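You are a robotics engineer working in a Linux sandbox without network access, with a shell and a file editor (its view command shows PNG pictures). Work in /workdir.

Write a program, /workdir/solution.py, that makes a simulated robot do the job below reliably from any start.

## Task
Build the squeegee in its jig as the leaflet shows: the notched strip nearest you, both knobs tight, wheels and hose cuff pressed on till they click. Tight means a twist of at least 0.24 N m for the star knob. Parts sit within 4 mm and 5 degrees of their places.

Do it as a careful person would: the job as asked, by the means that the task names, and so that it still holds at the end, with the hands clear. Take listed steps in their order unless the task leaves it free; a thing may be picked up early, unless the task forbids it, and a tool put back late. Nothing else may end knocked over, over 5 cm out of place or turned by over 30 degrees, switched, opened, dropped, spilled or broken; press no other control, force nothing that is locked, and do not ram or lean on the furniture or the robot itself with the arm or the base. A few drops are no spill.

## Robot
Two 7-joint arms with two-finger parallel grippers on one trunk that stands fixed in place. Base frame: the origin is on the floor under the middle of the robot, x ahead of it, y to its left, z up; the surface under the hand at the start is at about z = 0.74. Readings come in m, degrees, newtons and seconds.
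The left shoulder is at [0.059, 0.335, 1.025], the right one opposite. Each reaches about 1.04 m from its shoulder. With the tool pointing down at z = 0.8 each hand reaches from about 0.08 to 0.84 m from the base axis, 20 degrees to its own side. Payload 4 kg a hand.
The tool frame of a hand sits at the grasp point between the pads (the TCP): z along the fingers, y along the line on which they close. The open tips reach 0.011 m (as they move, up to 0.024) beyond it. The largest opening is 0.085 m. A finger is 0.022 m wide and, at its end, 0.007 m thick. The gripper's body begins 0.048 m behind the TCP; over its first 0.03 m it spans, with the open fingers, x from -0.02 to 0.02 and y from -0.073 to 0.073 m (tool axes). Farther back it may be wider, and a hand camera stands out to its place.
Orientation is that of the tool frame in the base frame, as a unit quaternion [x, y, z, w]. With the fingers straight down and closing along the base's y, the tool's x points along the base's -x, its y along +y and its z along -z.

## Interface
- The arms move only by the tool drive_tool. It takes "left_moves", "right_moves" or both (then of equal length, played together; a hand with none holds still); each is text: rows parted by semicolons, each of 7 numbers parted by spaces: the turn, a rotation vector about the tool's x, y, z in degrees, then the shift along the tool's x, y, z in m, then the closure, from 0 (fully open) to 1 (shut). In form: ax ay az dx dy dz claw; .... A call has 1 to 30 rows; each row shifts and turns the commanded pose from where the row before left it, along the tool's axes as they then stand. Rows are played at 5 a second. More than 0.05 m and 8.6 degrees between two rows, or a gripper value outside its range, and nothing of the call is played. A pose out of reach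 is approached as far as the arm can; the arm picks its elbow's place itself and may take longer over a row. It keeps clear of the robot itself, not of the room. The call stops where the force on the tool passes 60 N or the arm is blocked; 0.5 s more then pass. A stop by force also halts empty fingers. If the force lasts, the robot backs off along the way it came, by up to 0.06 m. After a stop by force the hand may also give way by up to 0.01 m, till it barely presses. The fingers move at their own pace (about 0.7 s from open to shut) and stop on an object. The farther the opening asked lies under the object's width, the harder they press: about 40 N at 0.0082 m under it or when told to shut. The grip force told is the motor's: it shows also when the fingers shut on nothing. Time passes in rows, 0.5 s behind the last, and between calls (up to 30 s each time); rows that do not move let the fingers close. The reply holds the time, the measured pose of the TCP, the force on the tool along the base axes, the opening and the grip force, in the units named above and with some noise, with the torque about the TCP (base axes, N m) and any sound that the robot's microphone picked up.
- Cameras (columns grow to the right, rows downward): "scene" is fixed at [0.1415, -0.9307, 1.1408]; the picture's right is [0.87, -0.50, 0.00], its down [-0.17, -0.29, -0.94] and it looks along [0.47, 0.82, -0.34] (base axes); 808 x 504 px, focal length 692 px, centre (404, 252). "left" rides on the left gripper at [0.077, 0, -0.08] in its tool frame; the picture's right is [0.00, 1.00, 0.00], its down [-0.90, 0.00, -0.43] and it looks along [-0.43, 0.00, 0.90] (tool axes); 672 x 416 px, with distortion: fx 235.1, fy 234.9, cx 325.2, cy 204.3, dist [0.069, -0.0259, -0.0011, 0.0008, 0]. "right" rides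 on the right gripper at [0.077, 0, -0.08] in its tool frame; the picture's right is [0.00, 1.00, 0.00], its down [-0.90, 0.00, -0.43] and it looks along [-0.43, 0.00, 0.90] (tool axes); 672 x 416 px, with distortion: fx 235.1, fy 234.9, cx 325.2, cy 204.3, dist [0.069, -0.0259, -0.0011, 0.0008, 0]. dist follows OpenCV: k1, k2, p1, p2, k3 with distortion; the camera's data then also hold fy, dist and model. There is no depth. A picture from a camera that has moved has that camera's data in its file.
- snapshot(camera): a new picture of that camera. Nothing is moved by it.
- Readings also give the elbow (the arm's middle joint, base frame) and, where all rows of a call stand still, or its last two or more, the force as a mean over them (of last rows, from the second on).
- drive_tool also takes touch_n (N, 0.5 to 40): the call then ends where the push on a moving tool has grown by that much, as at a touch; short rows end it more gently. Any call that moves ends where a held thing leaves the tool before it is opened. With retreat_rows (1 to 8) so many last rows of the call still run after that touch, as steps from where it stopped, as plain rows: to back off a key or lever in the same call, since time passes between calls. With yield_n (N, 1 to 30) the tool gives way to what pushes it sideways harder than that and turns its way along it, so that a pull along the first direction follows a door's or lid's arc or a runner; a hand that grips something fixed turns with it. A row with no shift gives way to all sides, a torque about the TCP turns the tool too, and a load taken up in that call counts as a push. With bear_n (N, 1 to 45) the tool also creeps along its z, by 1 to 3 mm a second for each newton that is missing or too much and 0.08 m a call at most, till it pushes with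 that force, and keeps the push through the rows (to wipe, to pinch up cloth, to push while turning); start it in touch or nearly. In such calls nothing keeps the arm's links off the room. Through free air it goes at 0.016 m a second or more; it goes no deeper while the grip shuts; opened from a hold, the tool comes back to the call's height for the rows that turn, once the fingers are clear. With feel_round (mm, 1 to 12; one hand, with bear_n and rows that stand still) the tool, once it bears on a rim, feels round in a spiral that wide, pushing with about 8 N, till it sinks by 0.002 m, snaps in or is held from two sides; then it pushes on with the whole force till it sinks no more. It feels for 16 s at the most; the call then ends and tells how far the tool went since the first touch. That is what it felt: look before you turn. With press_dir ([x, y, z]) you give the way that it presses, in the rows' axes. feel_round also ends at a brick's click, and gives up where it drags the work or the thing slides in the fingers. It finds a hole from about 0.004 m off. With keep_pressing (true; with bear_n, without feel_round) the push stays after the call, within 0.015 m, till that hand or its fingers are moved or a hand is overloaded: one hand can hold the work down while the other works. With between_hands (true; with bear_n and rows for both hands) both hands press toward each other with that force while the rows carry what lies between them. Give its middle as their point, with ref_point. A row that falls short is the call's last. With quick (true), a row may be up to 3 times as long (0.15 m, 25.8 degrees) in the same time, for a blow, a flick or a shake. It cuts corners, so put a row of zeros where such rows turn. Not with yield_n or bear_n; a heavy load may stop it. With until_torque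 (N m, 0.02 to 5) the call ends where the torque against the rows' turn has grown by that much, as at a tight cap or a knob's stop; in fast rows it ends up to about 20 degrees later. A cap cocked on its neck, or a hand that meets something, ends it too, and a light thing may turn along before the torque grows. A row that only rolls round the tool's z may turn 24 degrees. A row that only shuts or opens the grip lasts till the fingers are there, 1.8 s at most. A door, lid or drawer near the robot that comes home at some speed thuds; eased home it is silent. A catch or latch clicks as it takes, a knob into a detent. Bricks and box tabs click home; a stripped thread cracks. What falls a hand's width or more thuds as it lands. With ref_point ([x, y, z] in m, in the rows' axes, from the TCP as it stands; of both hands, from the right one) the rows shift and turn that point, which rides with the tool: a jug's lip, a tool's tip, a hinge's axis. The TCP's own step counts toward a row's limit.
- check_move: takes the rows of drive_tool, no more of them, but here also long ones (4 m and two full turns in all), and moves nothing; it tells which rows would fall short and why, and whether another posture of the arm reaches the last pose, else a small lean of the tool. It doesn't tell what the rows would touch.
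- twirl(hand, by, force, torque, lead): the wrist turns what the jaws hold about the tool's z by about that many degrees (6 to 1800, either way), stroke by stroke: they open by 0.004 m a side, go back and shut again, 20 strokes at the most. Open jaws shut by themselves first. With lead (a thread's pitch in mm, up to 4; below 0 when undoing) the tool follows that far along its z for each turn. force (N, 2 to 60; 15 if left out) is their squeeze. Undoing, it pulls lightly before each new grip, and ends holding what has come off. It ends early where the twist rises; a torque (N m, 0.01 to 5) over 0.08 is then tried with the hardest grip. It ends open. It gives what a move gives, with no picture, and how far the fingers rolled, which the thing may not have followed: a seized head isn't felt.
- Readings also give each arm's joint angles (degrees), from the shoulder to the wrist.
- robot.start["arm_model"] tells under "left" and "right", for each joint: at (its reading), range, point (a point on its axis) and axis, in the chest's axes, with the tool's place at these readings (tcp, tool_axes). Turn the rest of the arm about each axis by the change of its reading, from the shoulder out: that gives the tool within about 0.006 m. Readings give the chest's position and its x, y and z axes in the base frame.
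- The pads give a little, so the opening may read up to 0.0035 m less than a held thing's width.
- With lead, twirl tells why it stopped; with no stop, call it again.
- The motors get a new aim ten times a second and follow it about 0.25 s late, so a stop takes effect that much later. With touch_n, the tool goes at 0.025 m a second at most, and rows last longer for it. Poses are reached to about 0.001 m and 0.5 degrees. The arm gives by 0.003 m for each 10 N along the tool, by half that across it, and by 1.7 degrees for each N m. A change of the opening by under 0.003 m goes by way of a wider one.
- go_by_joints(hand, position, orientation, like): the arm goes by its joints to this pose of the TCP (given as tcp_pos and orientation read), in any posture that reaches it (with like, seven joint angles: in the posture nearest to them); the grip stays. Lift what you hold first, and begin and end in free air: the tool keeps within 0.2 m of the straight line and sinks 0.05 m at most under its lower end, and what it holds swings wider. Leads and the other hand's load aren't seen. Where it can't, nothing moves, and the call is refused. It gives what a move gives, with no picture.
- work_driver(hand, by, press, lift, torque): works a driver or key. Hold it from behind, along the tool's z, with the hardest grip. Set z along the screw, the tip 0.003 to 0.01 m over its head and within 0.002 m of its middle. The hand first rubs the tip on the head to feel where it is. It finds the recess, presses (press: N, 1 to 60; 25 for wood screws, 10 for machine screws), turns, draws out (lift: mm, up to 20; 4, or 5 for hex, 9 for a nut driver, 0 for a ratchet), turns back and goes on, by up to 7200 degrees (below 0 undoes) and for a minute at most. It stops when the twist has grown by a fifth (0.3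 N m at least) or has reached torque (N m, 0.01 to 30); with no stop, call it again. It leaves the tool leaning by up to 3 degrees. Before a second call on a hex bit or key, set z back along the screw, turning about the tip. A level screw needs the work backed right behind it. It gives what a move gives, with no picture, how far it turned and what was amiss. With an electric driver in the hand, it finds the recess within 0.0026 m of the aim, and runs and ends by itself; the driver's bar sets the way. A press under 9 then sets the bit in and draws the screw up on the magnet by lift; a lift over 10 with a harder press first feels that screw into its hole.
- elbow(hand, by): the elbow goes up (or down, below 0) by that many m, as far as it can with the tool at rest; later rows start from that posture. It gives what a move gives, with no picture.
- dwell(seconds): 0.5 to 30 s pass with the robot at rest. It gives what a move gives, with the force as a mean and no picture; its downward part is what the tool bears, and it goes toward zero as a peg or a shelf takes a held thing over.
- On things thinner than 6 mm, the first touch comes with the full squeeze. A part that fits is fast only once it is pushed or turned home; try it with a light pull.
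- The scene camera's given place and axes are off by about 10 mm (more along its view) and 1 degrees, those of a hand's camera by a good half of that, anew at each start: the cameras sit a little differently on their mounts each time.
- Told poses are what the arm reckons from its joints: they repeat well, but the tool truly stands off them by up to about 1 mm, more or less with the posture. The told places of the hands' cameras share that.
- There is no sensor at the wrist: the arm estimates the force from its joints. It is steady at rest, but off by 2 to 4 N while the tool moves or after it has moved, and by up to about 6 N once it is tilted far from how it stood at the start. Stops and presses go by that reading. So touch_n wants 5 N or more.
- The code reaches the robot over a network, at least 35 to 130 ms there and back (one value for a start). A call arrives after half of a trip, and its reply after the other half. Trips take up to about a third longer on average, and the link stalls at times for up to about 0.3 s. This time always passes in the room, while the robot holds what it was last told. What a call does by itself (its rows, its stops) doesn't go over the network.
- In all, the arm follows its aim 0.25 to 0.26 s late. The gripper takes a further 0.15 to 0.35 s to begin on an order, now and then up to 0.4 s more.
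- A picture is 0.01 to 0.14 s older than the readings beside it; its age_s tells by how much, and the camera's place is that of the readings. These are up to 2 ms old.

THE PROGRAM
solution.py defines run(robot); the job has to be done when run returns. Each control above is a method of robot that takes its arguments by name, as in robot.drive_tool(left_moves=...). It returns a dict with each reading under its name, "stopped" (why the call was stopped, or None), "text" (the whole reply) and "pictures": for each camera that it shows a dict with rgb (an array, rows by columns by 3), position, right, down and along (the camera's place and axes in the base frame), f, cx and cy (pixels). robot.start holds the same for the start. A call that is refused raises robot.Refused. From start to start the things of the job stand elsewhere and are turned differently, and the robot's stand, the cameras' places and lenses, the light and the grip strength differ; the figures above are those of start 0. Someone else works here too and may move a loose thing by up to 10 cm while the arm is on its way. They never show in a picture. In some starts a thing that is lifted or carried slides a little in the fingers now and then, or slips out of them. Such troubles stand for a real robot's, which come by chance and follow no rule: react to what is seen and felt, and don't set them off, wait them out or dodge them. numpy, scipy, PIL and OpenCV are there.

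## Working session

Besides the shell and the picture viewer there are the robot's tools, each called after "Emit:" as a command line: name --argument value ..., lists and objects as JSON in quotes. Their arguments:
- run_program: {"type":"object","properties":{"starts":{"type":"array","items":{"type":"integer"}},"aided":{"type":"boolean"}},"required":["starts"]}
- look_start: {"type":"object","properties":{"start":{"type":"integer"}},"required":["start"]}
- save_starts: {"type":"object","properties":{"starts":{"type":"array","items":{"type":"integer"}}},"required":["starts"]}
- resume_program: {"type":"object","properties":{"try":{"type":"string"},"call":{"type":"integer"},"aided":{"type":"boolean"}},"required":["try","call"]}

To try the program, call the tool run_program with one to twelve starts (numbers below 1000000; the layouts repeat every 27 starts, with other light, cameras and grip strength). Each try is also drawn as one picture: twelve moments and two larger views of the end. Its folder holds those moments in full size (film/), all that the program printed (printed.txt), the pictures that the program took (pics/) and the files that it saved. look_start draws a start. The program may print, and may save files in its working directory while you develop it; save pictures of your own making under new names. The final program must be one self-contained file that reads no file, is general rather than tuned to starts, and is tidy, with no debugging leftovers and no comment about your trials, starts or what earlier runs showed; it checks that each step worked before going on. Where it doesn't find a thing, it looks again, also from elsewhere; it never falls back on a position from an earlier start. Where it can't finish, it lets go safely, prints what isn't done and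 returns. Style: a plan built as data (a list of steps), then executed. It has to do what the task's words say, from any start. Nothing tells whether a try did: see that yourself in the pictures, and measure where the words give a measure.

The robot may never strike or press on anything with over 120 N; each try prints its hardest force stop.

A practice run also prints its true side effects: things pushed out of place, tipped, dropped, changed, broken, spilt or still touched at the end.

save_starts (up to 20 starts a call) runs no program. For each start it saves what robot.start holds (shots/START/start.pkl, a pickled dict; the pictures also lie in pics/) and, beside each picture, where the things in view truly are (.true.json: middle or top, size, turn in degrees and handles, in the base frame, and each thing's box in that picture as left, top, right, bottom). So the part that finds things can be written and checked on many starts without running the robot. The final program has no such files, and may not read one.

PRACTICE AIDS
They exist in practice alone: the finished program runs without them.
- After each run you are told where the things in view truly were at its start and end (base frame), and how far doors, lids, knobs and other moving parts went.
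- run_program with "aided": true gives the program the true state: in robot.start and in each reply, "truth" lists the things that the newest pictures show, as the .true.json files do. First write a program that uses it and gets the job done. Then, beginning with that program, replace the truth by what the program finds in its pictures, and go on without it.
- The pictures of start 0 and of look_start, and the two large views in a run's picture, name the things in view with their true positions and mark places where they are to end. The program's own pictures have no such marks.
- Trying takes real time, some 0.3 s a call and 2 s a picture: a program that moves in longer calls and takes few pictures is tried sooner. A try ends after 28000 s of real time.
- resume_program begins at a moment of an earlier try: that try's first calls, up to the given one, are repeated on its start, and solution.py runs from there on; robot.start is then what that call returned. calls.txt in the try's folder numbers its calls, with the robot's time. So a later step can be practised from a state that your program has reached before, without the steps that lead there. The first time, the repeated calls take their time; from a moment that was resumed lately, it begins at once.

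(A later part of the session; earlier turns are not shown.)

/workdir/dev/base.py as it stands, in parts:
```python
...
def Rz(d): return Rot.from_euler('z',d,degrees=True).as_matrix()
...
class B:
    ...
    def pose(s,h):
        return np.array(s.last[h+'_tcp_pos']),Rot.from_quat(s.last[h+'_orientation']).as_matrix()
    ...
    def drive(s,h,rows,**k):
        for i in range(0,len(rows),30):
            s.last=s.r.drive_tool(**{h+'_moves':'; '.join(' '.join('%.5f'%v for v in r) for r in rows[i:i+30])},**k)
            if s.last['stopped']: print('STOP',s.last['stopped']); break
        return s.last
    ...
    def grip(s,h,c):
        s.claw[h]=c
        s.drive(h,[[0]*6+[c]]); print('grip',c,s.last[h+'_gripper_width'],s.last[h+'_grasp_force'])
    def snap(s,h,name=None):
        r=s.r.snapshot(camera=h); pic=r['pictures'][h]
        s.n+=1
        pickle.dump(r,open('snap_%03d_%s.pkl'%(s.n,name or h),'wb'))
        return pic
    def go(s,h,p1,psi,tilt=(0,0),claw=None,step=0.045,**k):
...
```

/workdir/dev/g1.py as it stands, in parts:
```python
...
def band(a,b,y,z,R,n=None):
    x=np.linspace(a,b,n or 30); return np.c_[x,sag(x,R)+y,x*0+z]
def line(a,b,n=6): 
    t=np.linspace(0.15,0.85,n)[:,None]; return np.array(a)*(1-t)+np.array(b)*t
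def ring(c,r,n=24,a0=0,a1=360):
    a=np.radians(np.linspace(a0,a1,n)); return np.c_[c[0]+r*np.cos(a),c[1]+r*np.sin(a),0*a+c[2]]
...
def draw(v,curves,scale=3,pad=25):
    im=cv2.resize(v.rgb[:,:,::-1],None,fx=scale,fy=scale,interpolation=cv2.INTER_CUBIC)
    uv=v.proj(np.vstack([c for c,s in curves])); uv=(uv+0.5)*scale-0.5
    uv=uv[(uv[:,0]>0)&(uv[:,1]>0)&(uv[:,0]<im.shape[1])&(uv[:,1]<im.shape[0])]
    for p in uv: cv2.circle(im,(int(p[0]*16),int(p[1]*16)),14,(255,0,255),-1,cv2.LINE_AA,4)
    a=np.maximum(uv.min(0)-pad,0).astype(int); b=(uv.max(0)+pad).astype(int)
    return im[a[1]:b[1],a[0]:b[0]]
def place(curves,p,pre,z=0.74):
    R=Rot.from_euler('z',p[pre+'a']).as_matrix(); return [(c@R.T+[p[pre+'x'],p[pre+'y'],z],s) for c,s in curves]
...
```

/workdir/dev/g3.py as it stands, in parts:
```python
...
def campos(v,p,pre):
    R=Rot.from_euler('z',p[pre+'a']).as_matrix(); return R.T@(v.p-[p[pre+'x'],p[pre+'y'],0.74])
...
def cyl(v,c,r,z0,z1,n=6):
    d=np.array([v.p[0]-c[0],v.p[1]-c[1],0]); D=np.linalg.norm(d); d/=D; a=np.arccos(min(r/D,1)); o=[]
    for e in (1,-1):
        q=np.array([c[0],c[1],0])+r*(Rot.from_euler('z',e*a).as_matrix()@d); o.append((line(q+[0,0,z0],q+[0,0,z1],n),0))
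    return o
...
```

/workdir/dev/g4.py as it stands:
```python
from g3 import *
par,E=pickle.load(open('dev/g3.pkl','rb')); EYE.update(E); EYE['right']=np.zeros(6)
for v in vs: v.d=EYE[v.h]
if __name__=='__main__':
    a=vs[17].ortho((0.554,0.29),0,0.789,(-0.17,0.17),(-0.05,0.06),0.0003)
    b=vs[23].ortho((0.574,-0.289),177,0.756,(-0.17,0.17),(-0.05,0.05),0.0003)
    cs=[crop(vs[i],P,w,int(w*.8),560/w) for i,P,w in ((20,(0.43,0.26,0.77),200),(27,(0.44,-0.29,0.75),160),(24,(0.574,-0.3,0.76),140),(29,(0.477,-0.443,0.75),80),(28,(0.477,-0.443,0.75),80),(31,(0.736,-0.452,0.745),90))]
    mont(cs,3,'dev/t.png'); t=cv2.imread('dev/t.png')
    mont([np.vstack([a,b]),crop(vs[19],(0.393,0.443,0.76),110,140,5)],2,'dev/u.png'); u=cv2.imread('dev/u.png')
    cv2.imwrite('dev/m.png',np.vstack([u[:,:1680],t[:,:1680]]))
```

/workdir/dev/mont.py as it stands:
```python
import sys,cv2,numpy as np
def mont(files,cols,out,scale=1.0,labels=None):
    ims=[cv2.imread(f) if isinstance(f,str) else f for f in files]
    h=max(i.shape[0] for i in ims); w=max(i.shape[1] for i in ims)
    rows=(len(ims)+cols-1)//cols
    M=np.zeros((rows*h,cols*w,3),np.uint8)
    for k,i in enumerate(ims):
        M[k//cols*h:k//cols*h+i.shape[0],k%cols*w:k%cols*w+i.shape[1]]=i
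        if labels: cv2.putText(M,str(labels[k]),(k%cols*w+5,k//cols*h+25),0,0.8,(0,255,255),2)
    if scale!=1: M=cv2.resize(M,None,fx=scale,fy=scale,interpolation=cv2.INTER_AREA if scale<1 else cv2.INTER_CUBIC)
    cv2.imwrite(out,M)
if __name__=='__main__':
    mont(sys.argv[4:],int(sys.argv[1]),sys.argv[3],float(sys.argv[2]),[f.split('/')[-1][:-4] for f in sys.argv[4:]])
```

View /workdir/dev/m.png

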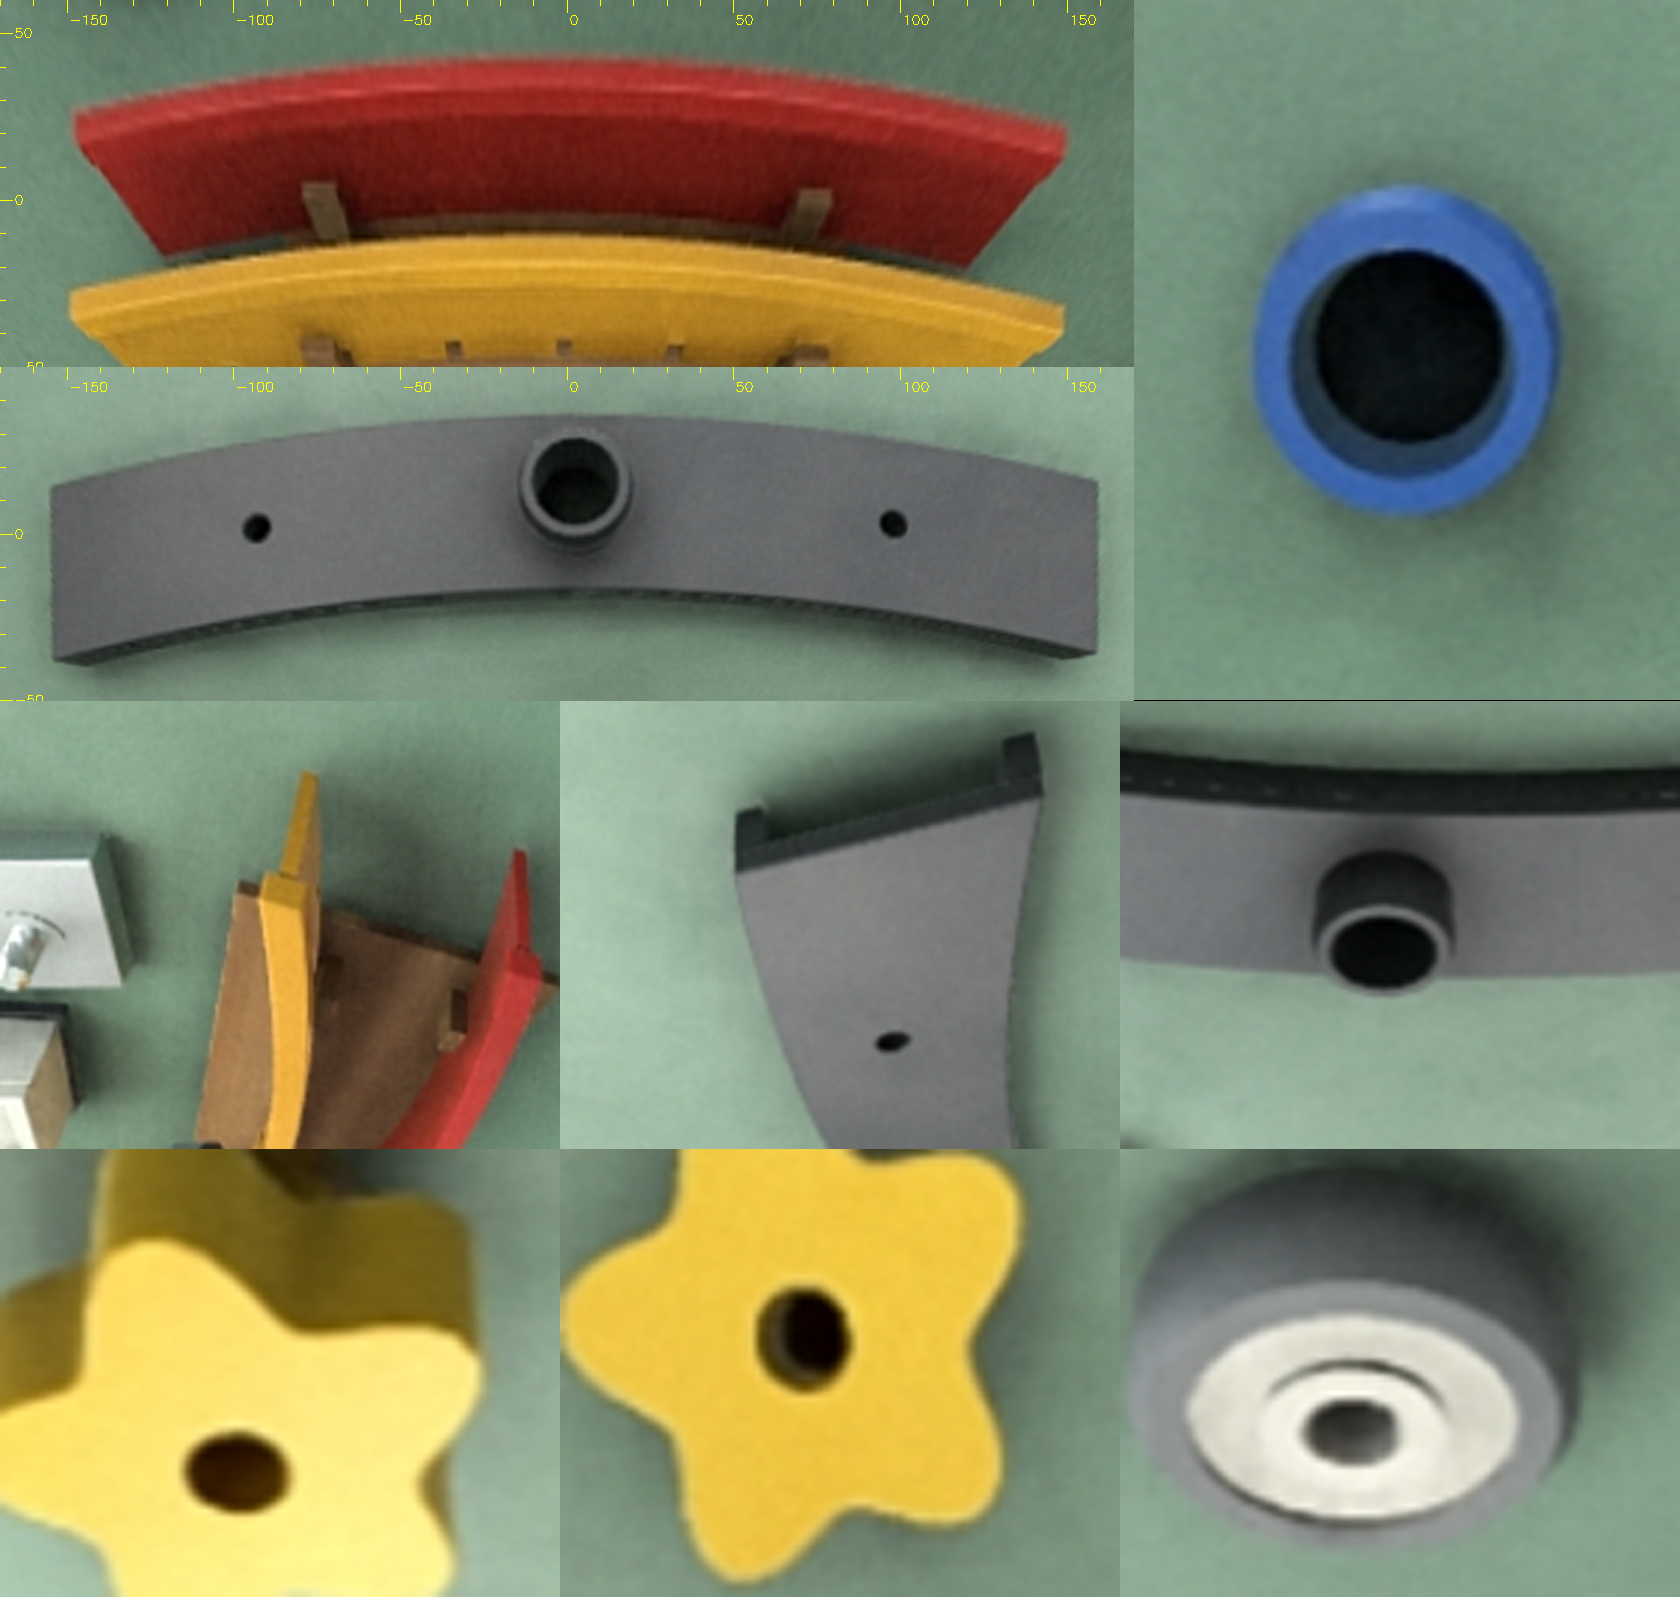

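```bash
cd /workdir; cat > dev/g5.py <<'E'
from g4 import *
def cover(p,v):
    R=0.6; c=[]; o=campos(v,p,'c'); z,w,L=p['ch'],p['cw'],p['cL']
    for e in (1,-1):
        c+=[(band(-.15,.15,e*w,z,R),0),(line((e*L,sag(L,R)-w,z),(e*L,sag(L,R)+w,z),10),0),(ring((e*p['hx'],sag(p['hx'],R),z),p['hr'],12),-1)]
        if (o[1]-e*w)*e>0.05: c+=[(band(-.15,.15,e*w,p['cb'],R),0)]
    c+=[(ring((0,0,p['gz']),p['gr']),-1)]
    c=place(c,p,'c'); c+=cyl(v,(p['cx'],p['cy']),p['go'],0.757,0.768)
    return c
def knob(p,v):
    c=[]
    for k in 'kl':
        a=np.linspace(0,2*np.pi,60); r=p['ka0']+p['kb']*np.cos(5*a)+p['kc']*np.cos(10*a)
        c+=place([(np.c_[r*np.cos(a),r*np.sin(a),0*a+p['kz']],1),(ring((0,0,p['kz']),p['kr'],12),-1)],p,k)
    return c
def wheel(p,v):
    c=[]
    for k in 'wu': c+=place([(ring((0,0,p['wz']),p['wr']),1),(ring((0,0,p['wz2']),p['wb'],12),-1)],p,k)+cyl(v,(p[k+'x'],p[k+'y']),p['wo'],0.744,0.750,3)
    return c
def cuff(p,v):
    return place([(ring((0,0,p['bz']),p['bi']),-1)],p,'b')+cyl(v,(p['bx_'],p['by']),p['bo'],0.742,0.755)+cyl(v,(p['bx_'],p['by']),p['bt'],0.772,0.783)
def strip(p,v):
    c=[]
    for k in 'yr':
        o=campos(v,p,k); s=[]; R=0.6; L=p['sL']; bw=p['bdw']; top=p['st']
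        for e in (1,-1):
            cc=band(-.145,.145,e*bw,top,R); vis=(o[1]-cc[:,1])*e<0
            if vis.sum()>2: s+=[(cc[vis],0)]
            s+=[(line((e*L,sag(L,R)-bw,top),(e*L,sag(L,R)+bw,top),3),0)]
            cc=band(-.145,.145,e*bw,top-p['bdh'],R); vis=(o[1]-cc[:,1])*e>0.03
            if vis.sum()>2: s+=[(cc[vis],0)]
            if o[0]<-0.16: s+=[(line((-L,sag(L,R)+e*p['bl'],0.008),(-L,sag(L,R)+e*p['bl'],0.034),10),0)]
            if abs(o[1])>0.04: s+=[(line((e*p['sl2'],sag(L,R),0.008),(e*p['sl2'],sag(L,R),0.034),10),0)]
        c+=place(s,p,k)
    return c
par.update(cx=0.574+0.0003,cy=-0.289-0.0105,ca=np.radians(177),ch=0.016,cw=0.026,cL=0.155,hx=0.095,hr=0.004,gz=0.031,gr=0.012,go=0.016,cb=0)
R=vs[21:32]
fit(R[:7],cover,par,['cx','cy','ca'],rads=(5,4,3),eye=True)
fit(R[:7],cover,par,'cx cy ca ch cw hx hr gz gr go cb'.split(),rads=(3,2,2),eye=True); print(EYE)
par.update(kx=0.477,ky=-0.443,ka=np.radians(-154),lx=0.539,ly=-0.503,la=np.radians(-163),ka0=0.0145,kb=0.003,kc=0,kz=0.023,kr=0.0035)
par.update(wx=0.736,wy=-0.452,wa=0,ux=0.656,uy=-0.105,ua=0,wz=0.0135,wz2=0.014,wr=0.017,wb=0.0045,wo=0.022)
fit(R,knob,par,'kx ky ka lx ly la kz'.split(),rads=(6,4,3),perview=0.0002)
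fit(R,knob,par,'kx ky ka lx ly la kz ka0 kb kc kr'.split(),rads=(3,2,2))
fit(R,wheel,par,'wx wy ux uy wz wz2 wr wb wo'.split(),rads=(4,3,2,2))
par.update(bz=0.044,bi=0.0125,bo=0.0205,bt=0.016,ba=0); B=dict(par); B.update(bx=0.393,by=0.443)
fit(vs[16:20],lambda p,v: cuff({**p,'bx_':p['bx']},v),B,'bx by bz bi bo bt'.split(),rads=(4,3,2,2))
par.update(yx=0.554,yy=0.277,ya=0,rx=0.554,ry=0.331,ra=0,sL=0.15,bdw=0.004,st=0.049,bdh=0.008,bl=0.0015,sl2=0.15)
fit(vs[:21],strip,par,'yx yy ya rx ry ra st'.split(),rads=(3,2,2))
fit(vs[12:21],strip,par,'yx yy ya rx ry ra st sL bdw bdh bl sl2'.split(),rads=(3,2,2),thr=2)
mont([draw(vs[20],strip(par,vs[20]),4)[:700,:800],draw(vs[28],knob(par,vs[28]),4)[:700,:800]],2,'dev/m.png')
E
python3 dev/g5.py
```

```text
n 950 med 0.352 {'cx': 573.68, 'cy': -299.84, 'ca': 3094.77}
n 935 med 0.135 {'cx': 573.76, 'cy': -299.82, 'ca': 3092.23, 'ch': 14.3, 'cw': 25.56, 'hx': 94.18, 'hr': 3.84, 'gz': 30.66, 'gr': 11.76, 'go': 14.42, 'cb': -1.1}
{'left': array([ 0.0045,  0.0068, -0.0099, -0.0069,  0.0052, -0.0044]), 'right': array([ 0.0041,  0.0014,  0.0052,  0.0074, -0.0039,  0.0032])}
n 1027 med 0.235 {'kx': 478.32, 'ky': -442.48, 'ka': -2681.29, 'lx': 540.75, 'ly': -502.55, 'la': -2845.45, 'kz': 22.66}
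n 1031 med 0.116 {'kx': 478.28, 'ky': -442.57, 'ka': -2681.55, 'lx': 540.75, 'ly': -502.7, 'la': -2846.22, 'kz': 22.54, 'ka0': 14.59, 'kb': 2.71, 'kc': 0.04, 'kr': 3.18}
n 480 med 0.22 {'wx': 735.42, 'wy': -452.21, 'ux': 655.55, 'uy': -104.96, 'wz': 12.96, 'wz2': 13.83, 'wr': 15.55, 'wb': 4.76, 'wo': 22.01}
n 104 med 0.095 {'bx': 394.15, 'by': 442.49, 'bz': 44.17, 'bi': 12.85, 'bo': 20.2, 'bt': 17.07}Traceback (most recent call last):
  File "/workdir/dev/g5.py", line 48, in <module>
    fit(vs[:21],strip,par,'yx yy ya rx ry ra st'.split(),rads=(3,2,2))
    ~~~^^^^^^^^^^^^^^^^^^^^^^^^^^^^^^^^^^^^^^^^^^^^^^^^^^^^^^^^^^^^^^^
  File "/workdir/dev/g1.py", line 50, in fit
    d=EYE[v.h]+v.e; r=res_v(v,ob,par,d); J=np.zeros((len(r),N)); allr.append(r)
                      ~~~~~^^^^^^^^^^^^
  File "/workdir/dev/g1.py", line 46, in res_v
    return ((v.proj(P[ok],d)-q[ok])*n[ok]).sum(1)
                    ~^^^^
IndexError: boolean index did not match indexed array along axis 0; size of axis is 192 but size of corresponding boolean axis is 212
```

View /workdir/dev/m.png

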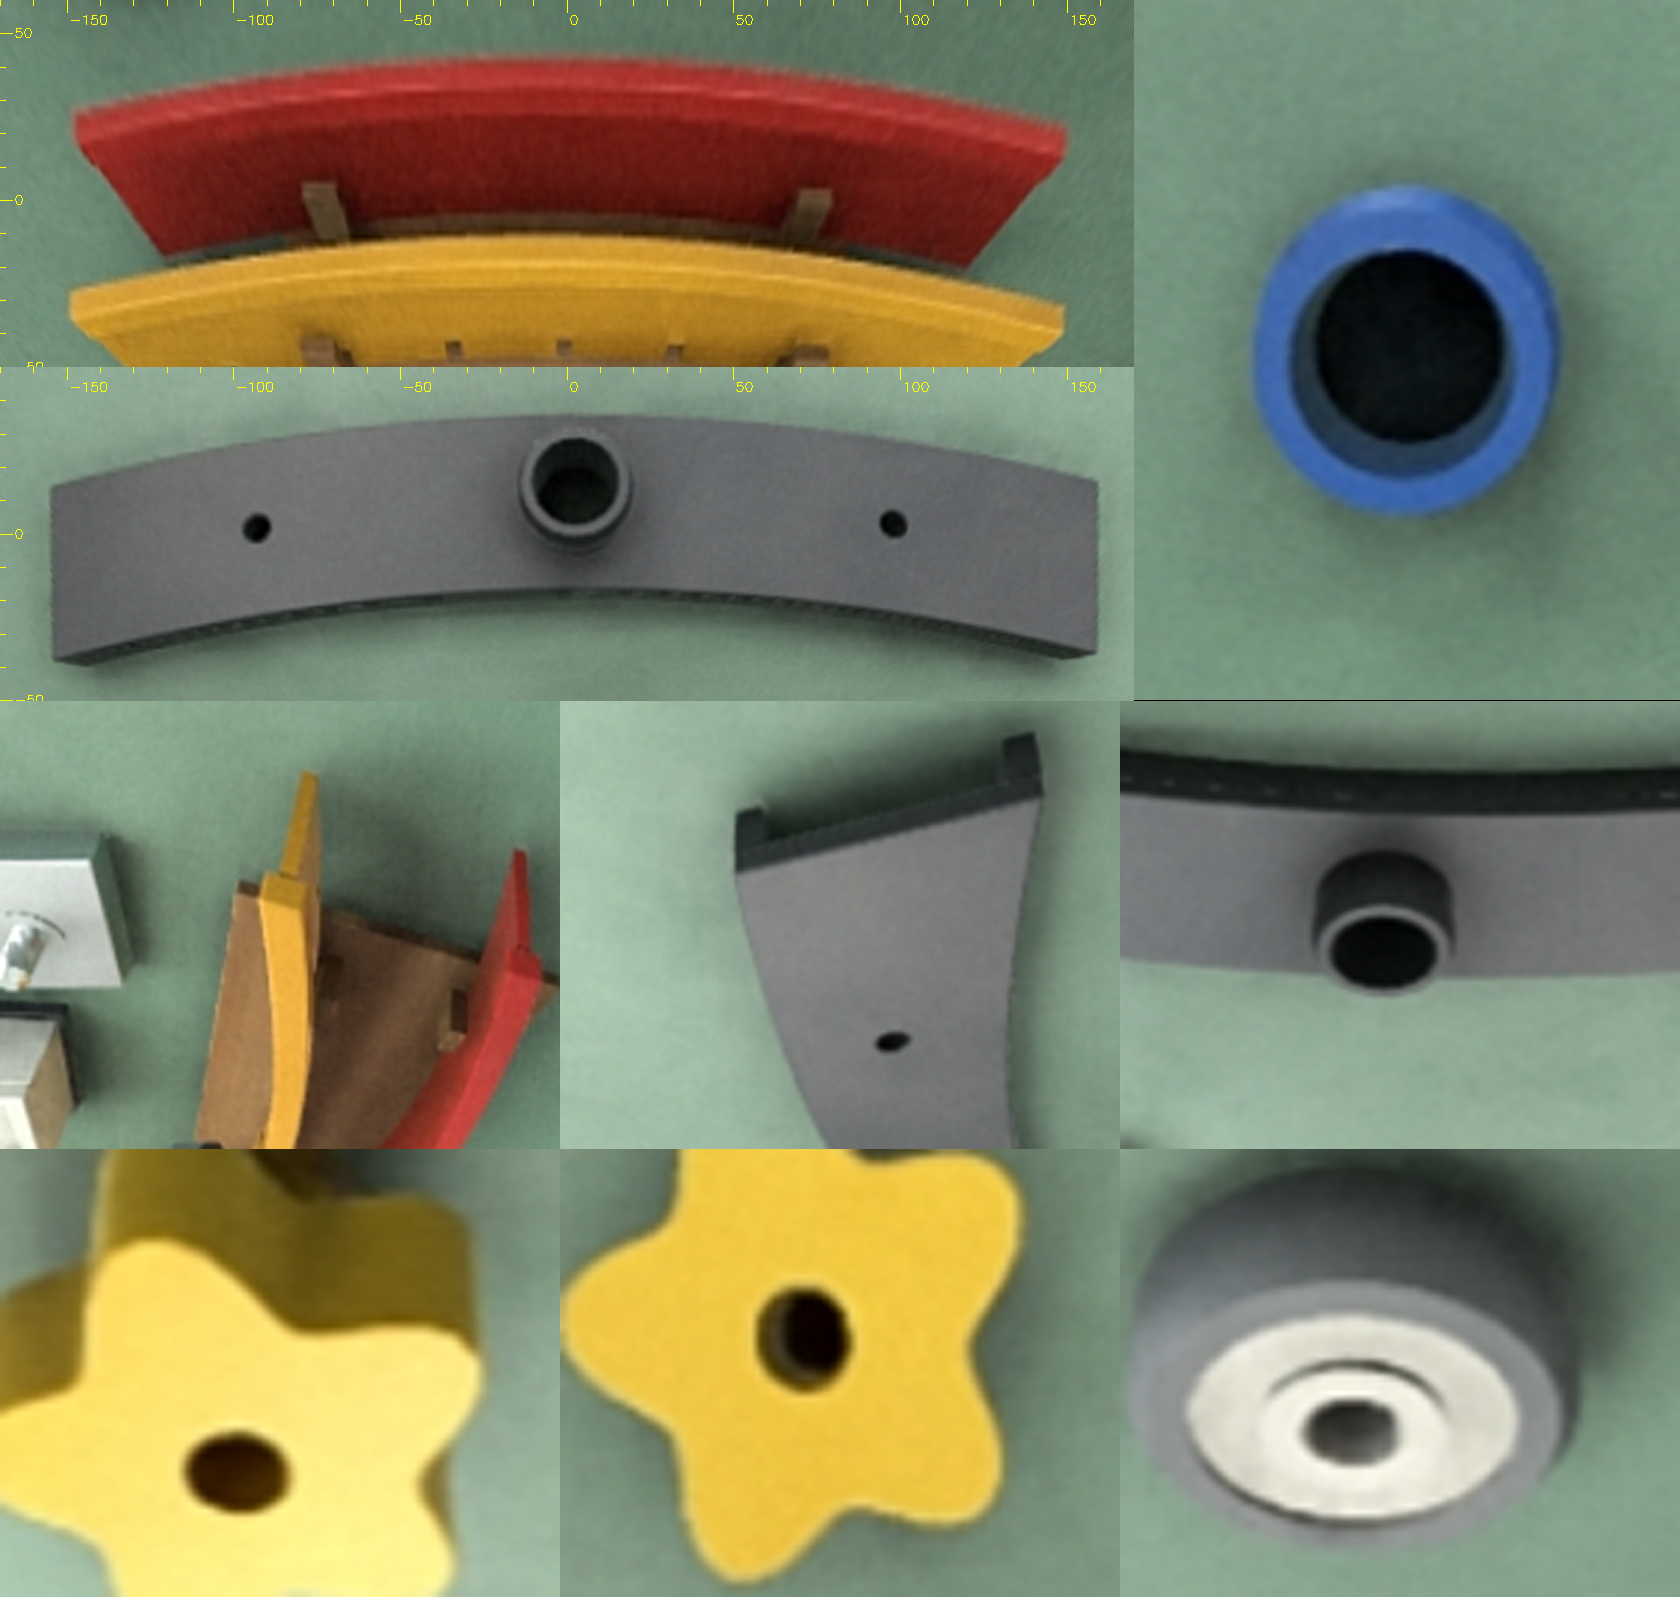

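```bash
cd /workdir; sed -i 's/o=campos(v,p,k); s=\[\]; R=0.6/o=campos(v,P0,k); s=[]; R=0.6/; s/^fit(vs\[:21\],strip/P0=dict(par)\nfit(vs[:21],strip/; s/vis=(o\[1\]-cc\[:,1\])/vis=(o[1]-band(-.145,.145,0,0,R)[:,1])/g' dev/g5.py; python3 dev/g5.py | tail -2
```

```text
n 1520 med 0.206 {'yx': 553.91, 'yy': 276.26, 'ya': -8.54, 'rx': 554.89, 'ry': 329.66, 'ra': -11.15, 'st': 48.98}
n 673 med 0.176 {'yx': 553.96, 'yy': 276.72, 'ya': -8.47, 'rx': 554.52, 'ry': 330.5, 'ra': -10.8, 'st': 48.06, 'sL': 149.67, 'bdw': 4.27, 'bdh': 7.75, 'bl': 1.76, 'sl2': 152.34}
```

```bash
cd /workdir
cat > dev/e5.py <<'E'
def sag(x): return -(0.6-np.sqrt(0.36-x*x))
def run(robot):
    b=B(robot)
    J=np.array([0.60523,-0.01042,0.74]); ja=-90.06
    def jp(x,y,z): return J+Rz(ja)@np.array([x,sag(x)+y,z])
    def rep(h,tag):
        L=b.last; print('>>',tag,L[h+'_tcp_pos'],'w',L[h+'_gripper_width'],L[h+'_grasp_force'],'F',L[h+'_contact_force'],'M',L[h+'_moment'],[l for l in L['text'].split('\n') if not l.startswith(('left_','right_','chest','t:'))])
    def down(h,d,n=8,**k):
        b.drive(h,[[0,0,0,0,0,d/n,b.claw[h]]]*n,**k); rep(h,'down')
    def cl(w): return 1-w/0.0853
    def pick(h,p,psi,w):
        b.go(h,[p[0],p[1],0.88],psi,claw=cl(w)); b.go(h,[p[0],p[1],p[2]+0.03],psi); b.go(h,p,psi,step=0.01); b.grip(h,1); rep(h,'grip'); b.snap(h)
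        b.go(h,[p[0],p[1],0.86],psi,step=0.02); rep(h,'lift')
    def rel(h,w,psi):
        b.grip(h,cl(w)); p=b.pose(h)[0]; b.go(h,[p[0],p[1],0.9],psi,step=0.02); b.snap(h)
        print([(t['name'],t['centre'],t['yaw'],t['tilt'],t['foot_top_z']) for t in robot.snapshot(camera=h)['truth']['things']] if 0 else '')
    b.go('right',[0.45,-0.4,1.0],-60)
    h='left'
    pick(h,[0.52915,0.02166,0.762],96.56,0.06)
    b.go(h,jp(0,0,0.12),90); b.go(h,jp(0,0,0.066),90,step=0.01); b.go(h,jp(0,0,0.066),90); b.snap(h)
    down(h,0.02,touch_n=8); rel(h,0.065,90)
    for (x,y,a,off) in ((0.55396,0.27672,-0.49,-0.015),(0.55452,0.3305,-0.62,0.015)):
        pick(h,[x,y,0.789-0.0075+0.0242],180+a,0.025)
        b.go(h,jp(0,off,0.14),90); b.go(h,jp(0,off,0.104),90,step=0.01); b.go(h,jp(0,off,0.104),90); b.snap(h)
        down(h,0.044,15,touch_n=8); rel(h,0.016,90)
    b.go(h,[0.45,0.35,1.0],90)
    h='right'
    pick(h,[0.57376,-0.29982,0.762],-182.83,0.065)
    b.go(h,jp(0,0,0.12),-90); b.go(h,jp(0,0,0.082),-90,step=0.01); b.go(h,jp(0,0,0.082),-90); b.snap(h)
    down(h,0.03,10,touch_n=8); rel(h,0.065,-90)
E
cat dev/base.py dev/e5.py > solution.py
```

```text
(no output)
```

Emit:
run_program --starts '[5]' --aided true

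```text
start 5: the program ran to its end; ended at 74 s after 58 calls; force stops 0; side effects: none; picture: runs/008_start5/film.png
truly, at the start (base frame, m): squeegee frame middle [0.512, 0.02, 0.758], turned -83.0 degrees; notched rubber strip middle [0.554, 0.267, 0.767], turned 0.0 degrees; plain rubber strip middle [0.554, 0.321, 0.767], turned 0.0 degrees; squeegee cover middle [0.574, -0.289, 0.755], turned 177.0 degrees; star knob middle [0.477, -0.443, 0.751], turned -154.0 degrees; star knob middle [0.539, -0.503, 0.751], turned -163.0 degrees; bumper wheel middle [0.736, -0.452, 0.747], turned 77.0 degrees; bumper wheel middle [0.656, -0.105, 0.747], turned 88.0 degrees; hose cuff middle [0.393, 0.443, 0.762], turned 100.0 degrees; strip rack middle [0.554, 0.298, 0.752], turned 0.0 degrees; leaflet middle [0.859, 0.107, 0.873], turned -101.0 degrees
truly, at the end (base frame, m): squeegee frame middle [0.588, -0.01, 0.79], turned -90.0 degrees; notched rubber strip middle [0.582, -0.013, 0.788], turned -90.0 degrees; plain rubber strip middle [0.611, -0.01, 0.771], turned -90.0 degrees; squeegee cover middle [0.597, -0.01, 0.816], turned -90.0 degrees; star knob middle [0.477, -0.443, 0.751], turned -154.0 degrees; star knob middle [0.539, -0.503, 0.751], turned -163.0 degrees; bumper wheel middle [0.736, -0.452, 0.747], turned 77.0 degrees; bumper wheel middle [0.656, -0.105, 0.747], turned 88.0 degrees; hose cuff middle [0.393, 0.443, 0.762], turned 100.0 degrees; strip rack middle [0.554, 0.298, 0.752], turned -1.0 degrees; leaflet middle [0.859, 0.107, 0.873], turned -101.0 degrees
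 0.7 -0.5  0.3] [-0.   -0.16  0.32] t 53.6 F [1.8, 0.3, -1.2] J [27.1, 56.2, -12.4, 44.0, 10.5, 80.7, 54.4]

go left [0.45 0.35 1.  ] [90.  0.  0.] err [-2.9 -0.9 -1.1] [ 0.08  0.24 -0.32] t 56.4 F [1.1, -0.7, -1.3] J [-14.3, 14.3, -14.0, 99.5, 3.5, 66.5, 89.1]
go right [ 0.5738 -0.2998  0.88  ] [-182.83    0.      0.  ] err [0.14 0.42 1.1 ] [-0.   -0.11  0.15] t 60.3 F [-0.9, -0.1, 1.2] J [-8.2, 38.5, -19.2, 85.7, 13.9, 58.2, -17.5]
go right [ 0.5738 -0.2998  0.792 ] [-182.83    0.      0.  ] err [ 0.64  0.12 -0.2 ] [-0.   -0.11  0.03] t 61.2 F [-1.1, 1.8, 1.4] J [-6.6, 46.0, -16.3, 90.4, 16.2, 46.0, -19.2]
go right [ 0.5738 -0.2998  0.762 ] [-182.83    0.      0.  ] err [-0.76 -0.38 -0.1 ] [-0.   -0.11  0.03] t 62.4 F [-0.7, 0.0, 2.1] J [-6.0, 48.7, -15.2, 91.5, 17.0, 42.2, -19.8]
grip 1 0.0524 22.1
>> grip [0.5731, -0.3001, 0.7618] w 0.0524 22.1 F [-0.4, -0.3, 1.3] M [0.12, 0.04, -0.06] ["right joints allow a turn about the tool's z of: [220.0, -230.0]"]
go right [ 0.5738 -0.2998  0.86  ] [-182.83    0.      0.  ] err [ 0.24 -0.08  0.8 ] [ 0.11 -0.23  0.03] t 65.6 F [0.6, 0.6, -1.1] J [-8.3, 40.2, -19.1, 87.0, 14.8, 55.5, -18.0]
>> lift [0.574, -0.2999, 0.8608] w 0.0524 21.9 F [0.6, 0.6, -1.1] M [-0.06, 0.17, -0.12] ["right joints allow a turn about the tool's z of: [210.0, -230.0]"]
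go right [ 0.6052 -0.0104  0.86  ] [-90.   0.   0.] err [-1.53  0.22 -2.9 ] [-0.41 -0.24 -0.16] t 68.5 F [-1.7, 0.3, -1.7] J [15.8, 58.3, -38.0, 56.9, 33.5, 74.0, 41.8]
go right [ 0.6052 -0.0104  0.822 ] [-90.   0.   0.] err [0.07 0.02 0.7 ] [ 0.41 -0.08 -0.16] t 69.9 F [-0.2, 1.1, 2.8] J [15.8, 61.0, -37.2, 57.6, 33.8, 71.2, 41.7]
go right [ 0.6052 -0.0104  0.822 ] [-90.   0.   0.] err [-0.13  0.02  0.8 ] [ 0.08 -0.08 -0.16] t 70.6 F [-0.2, 0.8, 4.0] J [15.8, 60.7, -37.1, 58.2, 33.9, 70.6, 41.4]
STOP stopped in row 3 (right hand): the force on the tool changed by as much as was asked; the commanded pose now lies on the row's line, as far along as the tool got
>> down [0.6053, -0.0104, 0.8228] w 0.0524 21.5 F [-0.2, 1.8, 2.0] M [-0.45, 0.0, -0.12] ["right joints allow a turn about the tool's z of: [250.0, -140.0]", "stopped in row 3 (right hand): the force on the tool changed by as much as was asked; the commanded pose now lies on the row's line, as far along as the tool got"]
grip 0.2379835873388042 0.0652 0.0
go right [ 0.6052 -0.0104  0.9   ] [-90.   0.   0.] err [-0.5  0.4  0.3] [0.   0.   0.32] t 74.4 F [-0.7, -0.2, -0.2] J [16.5, 56.0, -37.9, 52.6, 31.1, 79.6, 43.5]
```

```bash
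cd /workdir; grep -E "^(>>|grip|go left \[0.6|go left \[0.59|go left \[ 0.[56])" runs/008_start5/printed.txt | cut -c1-135 | head -40;  F=($(ls runs/008_start5/pics/*.png | grep -v 000_)); python3 dev/mont.py 3 0.9 dev/m.png ${F[@]}
```

```text
grip 1 0.0524 22.0
>> grip [0.529, 0.0219, 0.7617] w 0.0524 22.0 F [0.0, -2.0, -0.4] M [0.41, -0.01, -0.02] ["left joints allow a turn about the tool's z 
>> lift [0.5291, 0.0209, 0.8599] w 0.0524 21.9 F [-0.2, 0.7, -5.8] M [-0.13, -0.19, -0.01] ["left joints allow a turn about the tool's 
go left [ 0.6052 -0.0104  0.86  ] [90.  0.  0.] err [-0.03  1.02 -2.  ] [-0.08 -0.08 -0.16] t 12.0 F [0.3, 0.3, -6.3] J [28.2, 55.5, -9
go left [ 0.6052 -0.0104  0.806 ] [90.  0.  0.] err [ 1.17 -0.78  1.7 ] [ 0.08 -0.08 -0.16] t 13.7 F [0.6, 0.6, -4.9] J [28.3, 58.7, -9
go left [ 0.6052 -0.0104  0.806 ] [90.  0.  0.] err [-1.03 -0.18 -0.1 ] [ 0.24 -0.08  0.32] t 14.5 F [1.3, 0.7, -6.4] J [28.3, 58.5, -9
>> down [0.6049, -0.0105, 0.7934] w 0.0524 21.7 F [-1.3, 0.4, -4.5] M [-0.05, -0.23, 0.13] ["left joints allow a turn about the tool's 
grip 0.2379835873388042 0.0652 0.1
go left [ 0.6043 -0.0107  0.9   ] [90.  0.  0.] err [ 0.2  0.5 -0.1] [ 0.16 -0.    0.32] t 20.2 F [0.9, 1.7, -2.1] J [28.2, 53.4, -10.0
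grip 1 0.0091 21.2
>> grip [0.5535, 0.2768, 0.8056] w 0.0091 21.2 F [0.0, 0.9, -0.3] M [0.01, -0.1, 0.09] ["left joints allow a turn about the tool's z of
>> lift [0.5538, 0.277, 0.8599] w 0.0091 22.1 F [0.5, -1.0, -2.4] M [0.14, -0.02, 0.04] ["left joints allow a turn about the tool's z o
go left [ 0.5902 -0.0104  0.88  ] [90.  0.  0.] err [-1.03    0.1043 -0.8   ] [0.   0.   0.16] t 30.5 F [0.8, 0.3, -2.1] J [27.9, 52.4,
go left [ 0.5902 -0.0104  0.844 ] [90.  0.  0.] err [-0.23    0.8043  0.3   ] [ 0.08  0.08 -0.  ] t 31.9 F [-0.8, 1.7, -1.3] J [27.7, 5
go left [ 0.5902 -0.0104  0.844 ] [90.  0.  0.] err [ 0.07   -0.2957  0.4   ] [ 0.08  0.24 -0.  ] t 32.6 F [-0.8, 0.8, -0.8] J [27.8, 5
>> down [0.591, -0.0107, 0.8256] w 0.0097 21.9 F [2.5, -1.1, 1.1] M [0.13, 0.01, 0.06] ["left joints allow a turn about the tool's z of
grip 0.8124267291910903 0.0156 0.0
go left [ 0.5902 -0.0109  0.9   ] [90.  0.  0.] err [ 0.6 -0.2  0.2] [0.   0.   0.16] t 37.6 F [-2.2, 0.4, -0.3] J [27.9, 51.7, -11.8, 
grip 1 0.0091 22.0
>> grip [0.5546, 0.3299, 0.806] w 0.0091 22.0 F [-1.1, -0.2, -1.1] M [0.14, -0.27, 0.03] ["left joints allow a turn about the tool's z 
>> lift [0.5549, 0.3312, 0.8598] w 0.0091 21.4 F [0.7, -0.2, -1.1] M [0.18, 0.05, -0.03] ["left joints allow a turn about the tool's z 
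go left [ 0.6202 -0.0104  0.88  ] [90.  0.  0.] err [-0.33    0.0357 -0.8   ] [-0.16  0.   -0.32] t 48.0 F [-0.7, 1.2, -0.1] J [26.9, 5
go left [ 0.6202 -0.0104  0.844 ] [90.  0.  0.] err [0.37   0.0357 0.5   ] [-0.24  0.08  0.16] t 49.4 F [0.7, 0.4, -1.2] J [26.7, 58.7,
go left [ 0.6202 -0.0104  0.844 ] [90.  0.  0.] err [ 0.07   -0.2643  0.3   ] [ 0.24 -0.08  0.16] t 50.1 F [0.2, -1.3, 0.5] J [26.9, 58
>> down [0.6213, -0.0106, 0.844] w 0.0091 21.6 F [0.1, 0.5, 1.2] M [-0.01, -0.12, 0.03] ["left joints allow a turn about the tool's z o
grip 0.8124267291910903 0.0156 0.0
go left [ 0.62 -0.01  0.9 ] [90.  0.  0.] err [ 0.7 -0.5  0.3] [-0.   -0.16  0.32] t 53.6 F [1.8, 0.3, -1.2] J [27.1, 56.2, -12.4, 44.0
grip 1 0.0524 22.1
>> grip [0.5731, -0.3001, 0.7618] w 0.0524 22.1 F [-0.4, -0.3, 1.3] M [0.12, 0.04, -0.06] ["right joints allow a turn about the tool's 
>> lift [0.574, -0.2999, 0.8608] w 0.0524 21.9 F [0.6, 0.6, -1.1] M [-0.06, 0.17, -0.12] ["right joints allow a turn about the tool's z
>> down [0.6053, -0.0104, 0.8228] w 0.0524 21.5 F [-0.2, 1.8, 2.0] M [-0.45, 0.0, -0.12] ["right joints allow a turn about the tool's z
grip 0.2379835873388042 0.0652 0.0
```

View /workdir/dev/m.png

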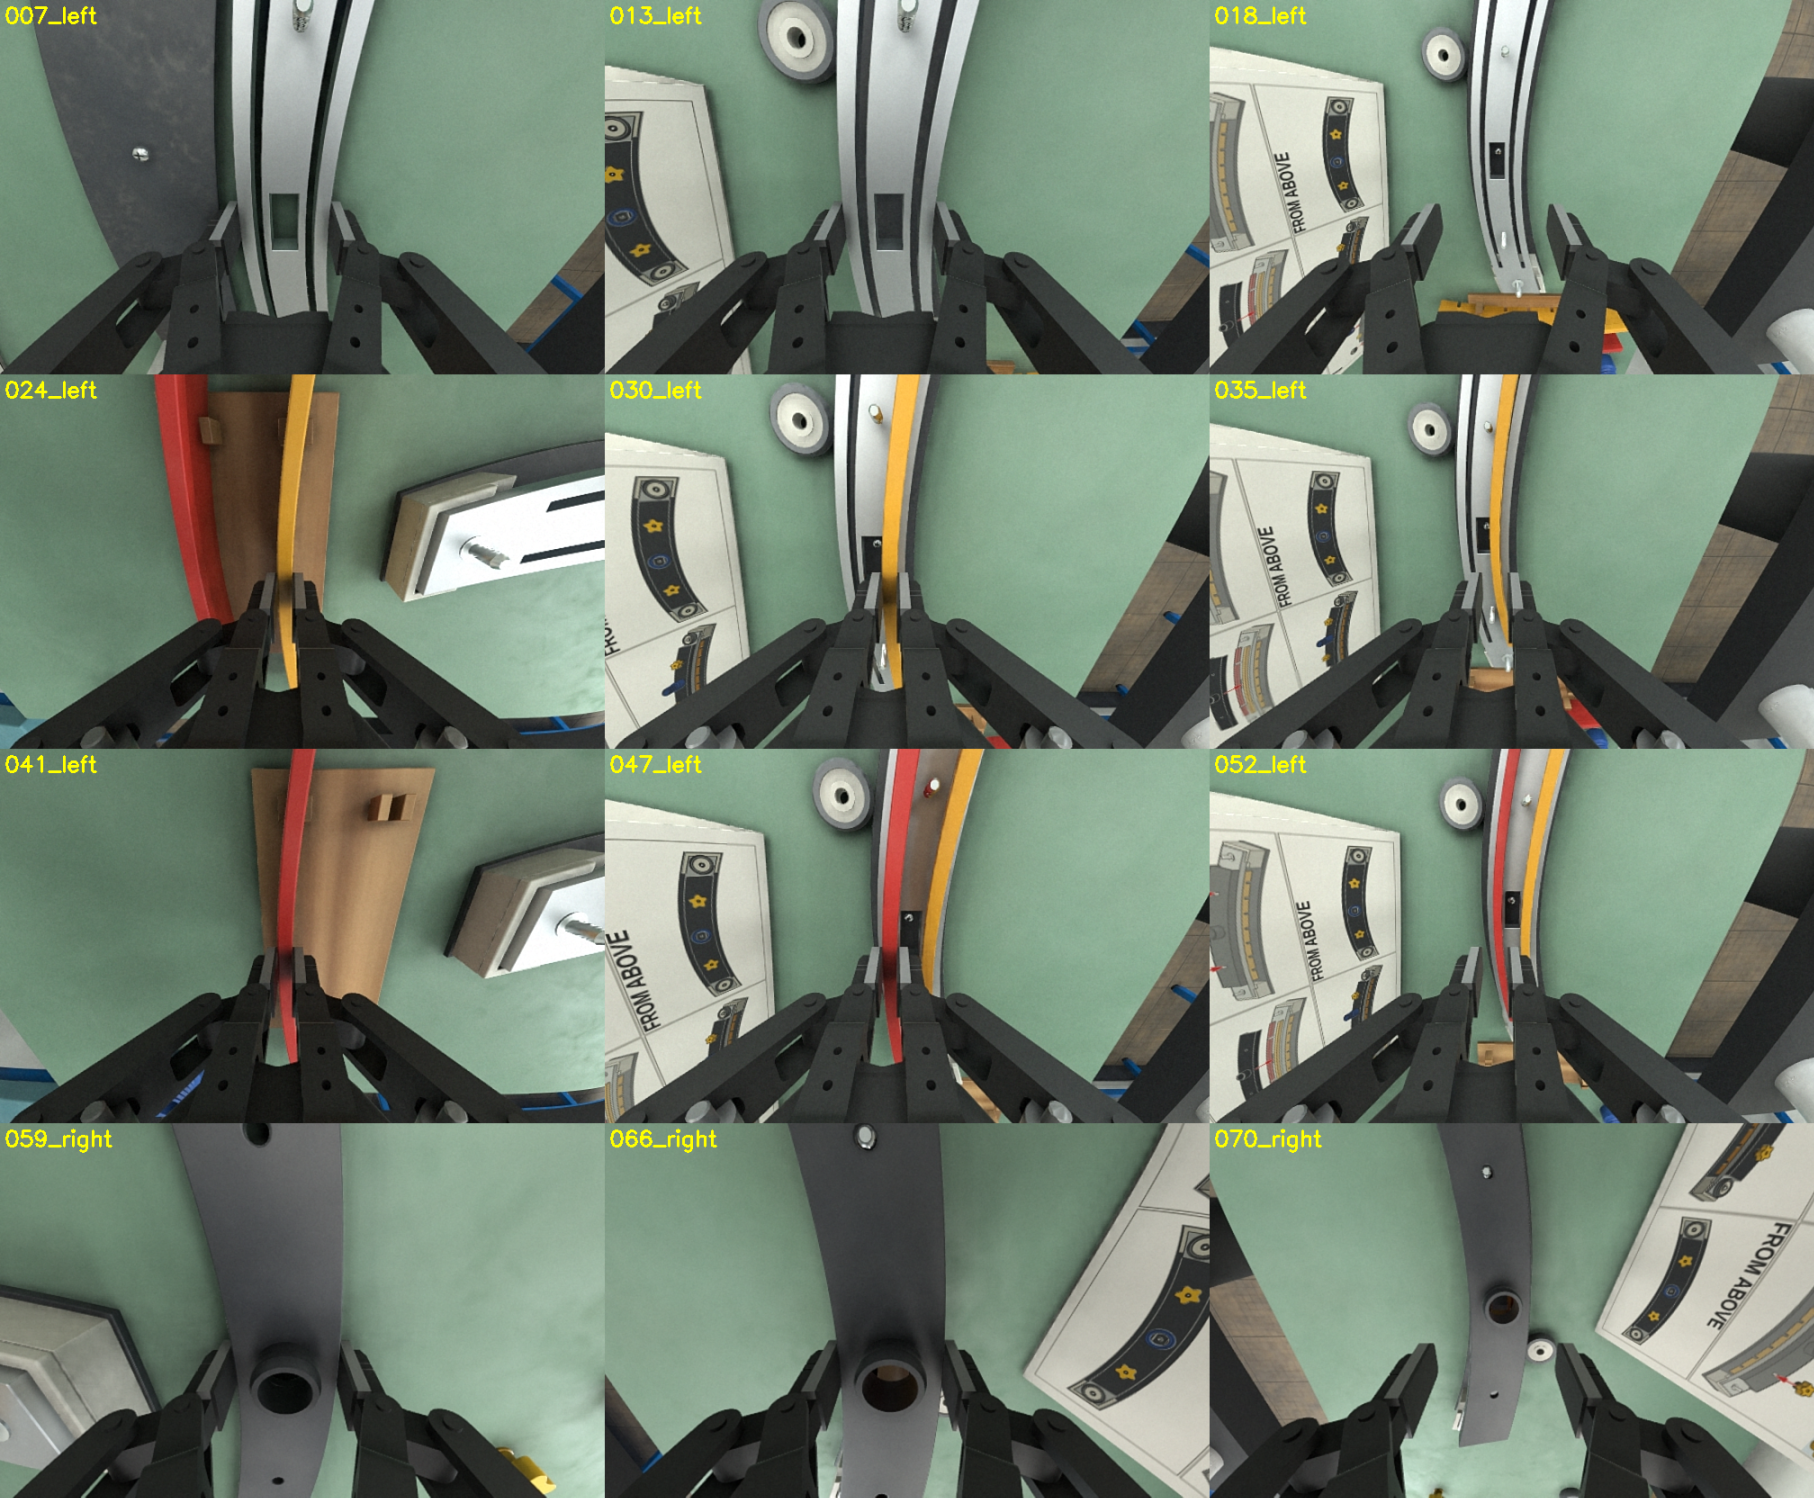

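```bash
cd /workdir; sed -n 14,18p runs/008_start5/calls.txt
python3 - <<'E'
s=open('dev/e5.py').read()
i=s.index("    b.go('right',[0.45,-0.4,1.0],-60)")
s=s[:i]+'''    b.psi={'left':(90,0,0),'right':(-60,0,0)}
    b.go('left',[0.45,0.35,1.0],90,claw=0)
    h='right'
    def tr():
        r=robot.snapshot(camera=h); print('TRUTH',[(t['name'],t['centre'],t['yaw'],t['tilt'],t['foot_top_z']) for t in r['truth'] if abs(t['centre'][1])<0.22 and t['centre'][0]<0.64] if isinstance(r['truth'],list) else r['truth'])
    pick(h,[0.57376,-0.29982,0.762],-182.83,0.065)
    b.go(h,jp(0,0,0.12),-90); b.go(h,jp(0,0,0.084),-90,step=0.01); b.go(h,jp(0,0,0.084),-90)
    down(h,0.03,10,touch_n=8); rel(h,0.065,-90); tr()
    pick(h,[0.47828,-0.44257,0.772],-153.6+90,0.05)
    b.go(h,jp(0.094,0,0.13),-90); b.snap(h); b.go(h,jp(0.094,0,0.104),-90,step=0.01); b.go(h,jp(0.094,0,0.104),-90)
    down(h,0.012,6,touch_n=6); 
    b.drive(h,[[0]*6+[1]]*5,bear_n=8,feel_round=4); rep(h,'feel'); tr()
    for i in range(3):
        b.last=robot.twirl(hand=h,by=1800,force=15,torque=0.4,lead=1.0); rep(h,'twirl'); print(b.last['t'],b.last[h+'_joint angles'],b.last[h+'_orientation']); tr()
'''
open('dev/e6.py','w').write(s)
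E
cat dev/base.py dev/e6.py > solution.py
```

```text
14 20.2 s drive_tool
15 20.2 s snapshot
16 23.2 s drive_tool
17 23.9 s drive_tool
18 25.2 s drive_tool
```

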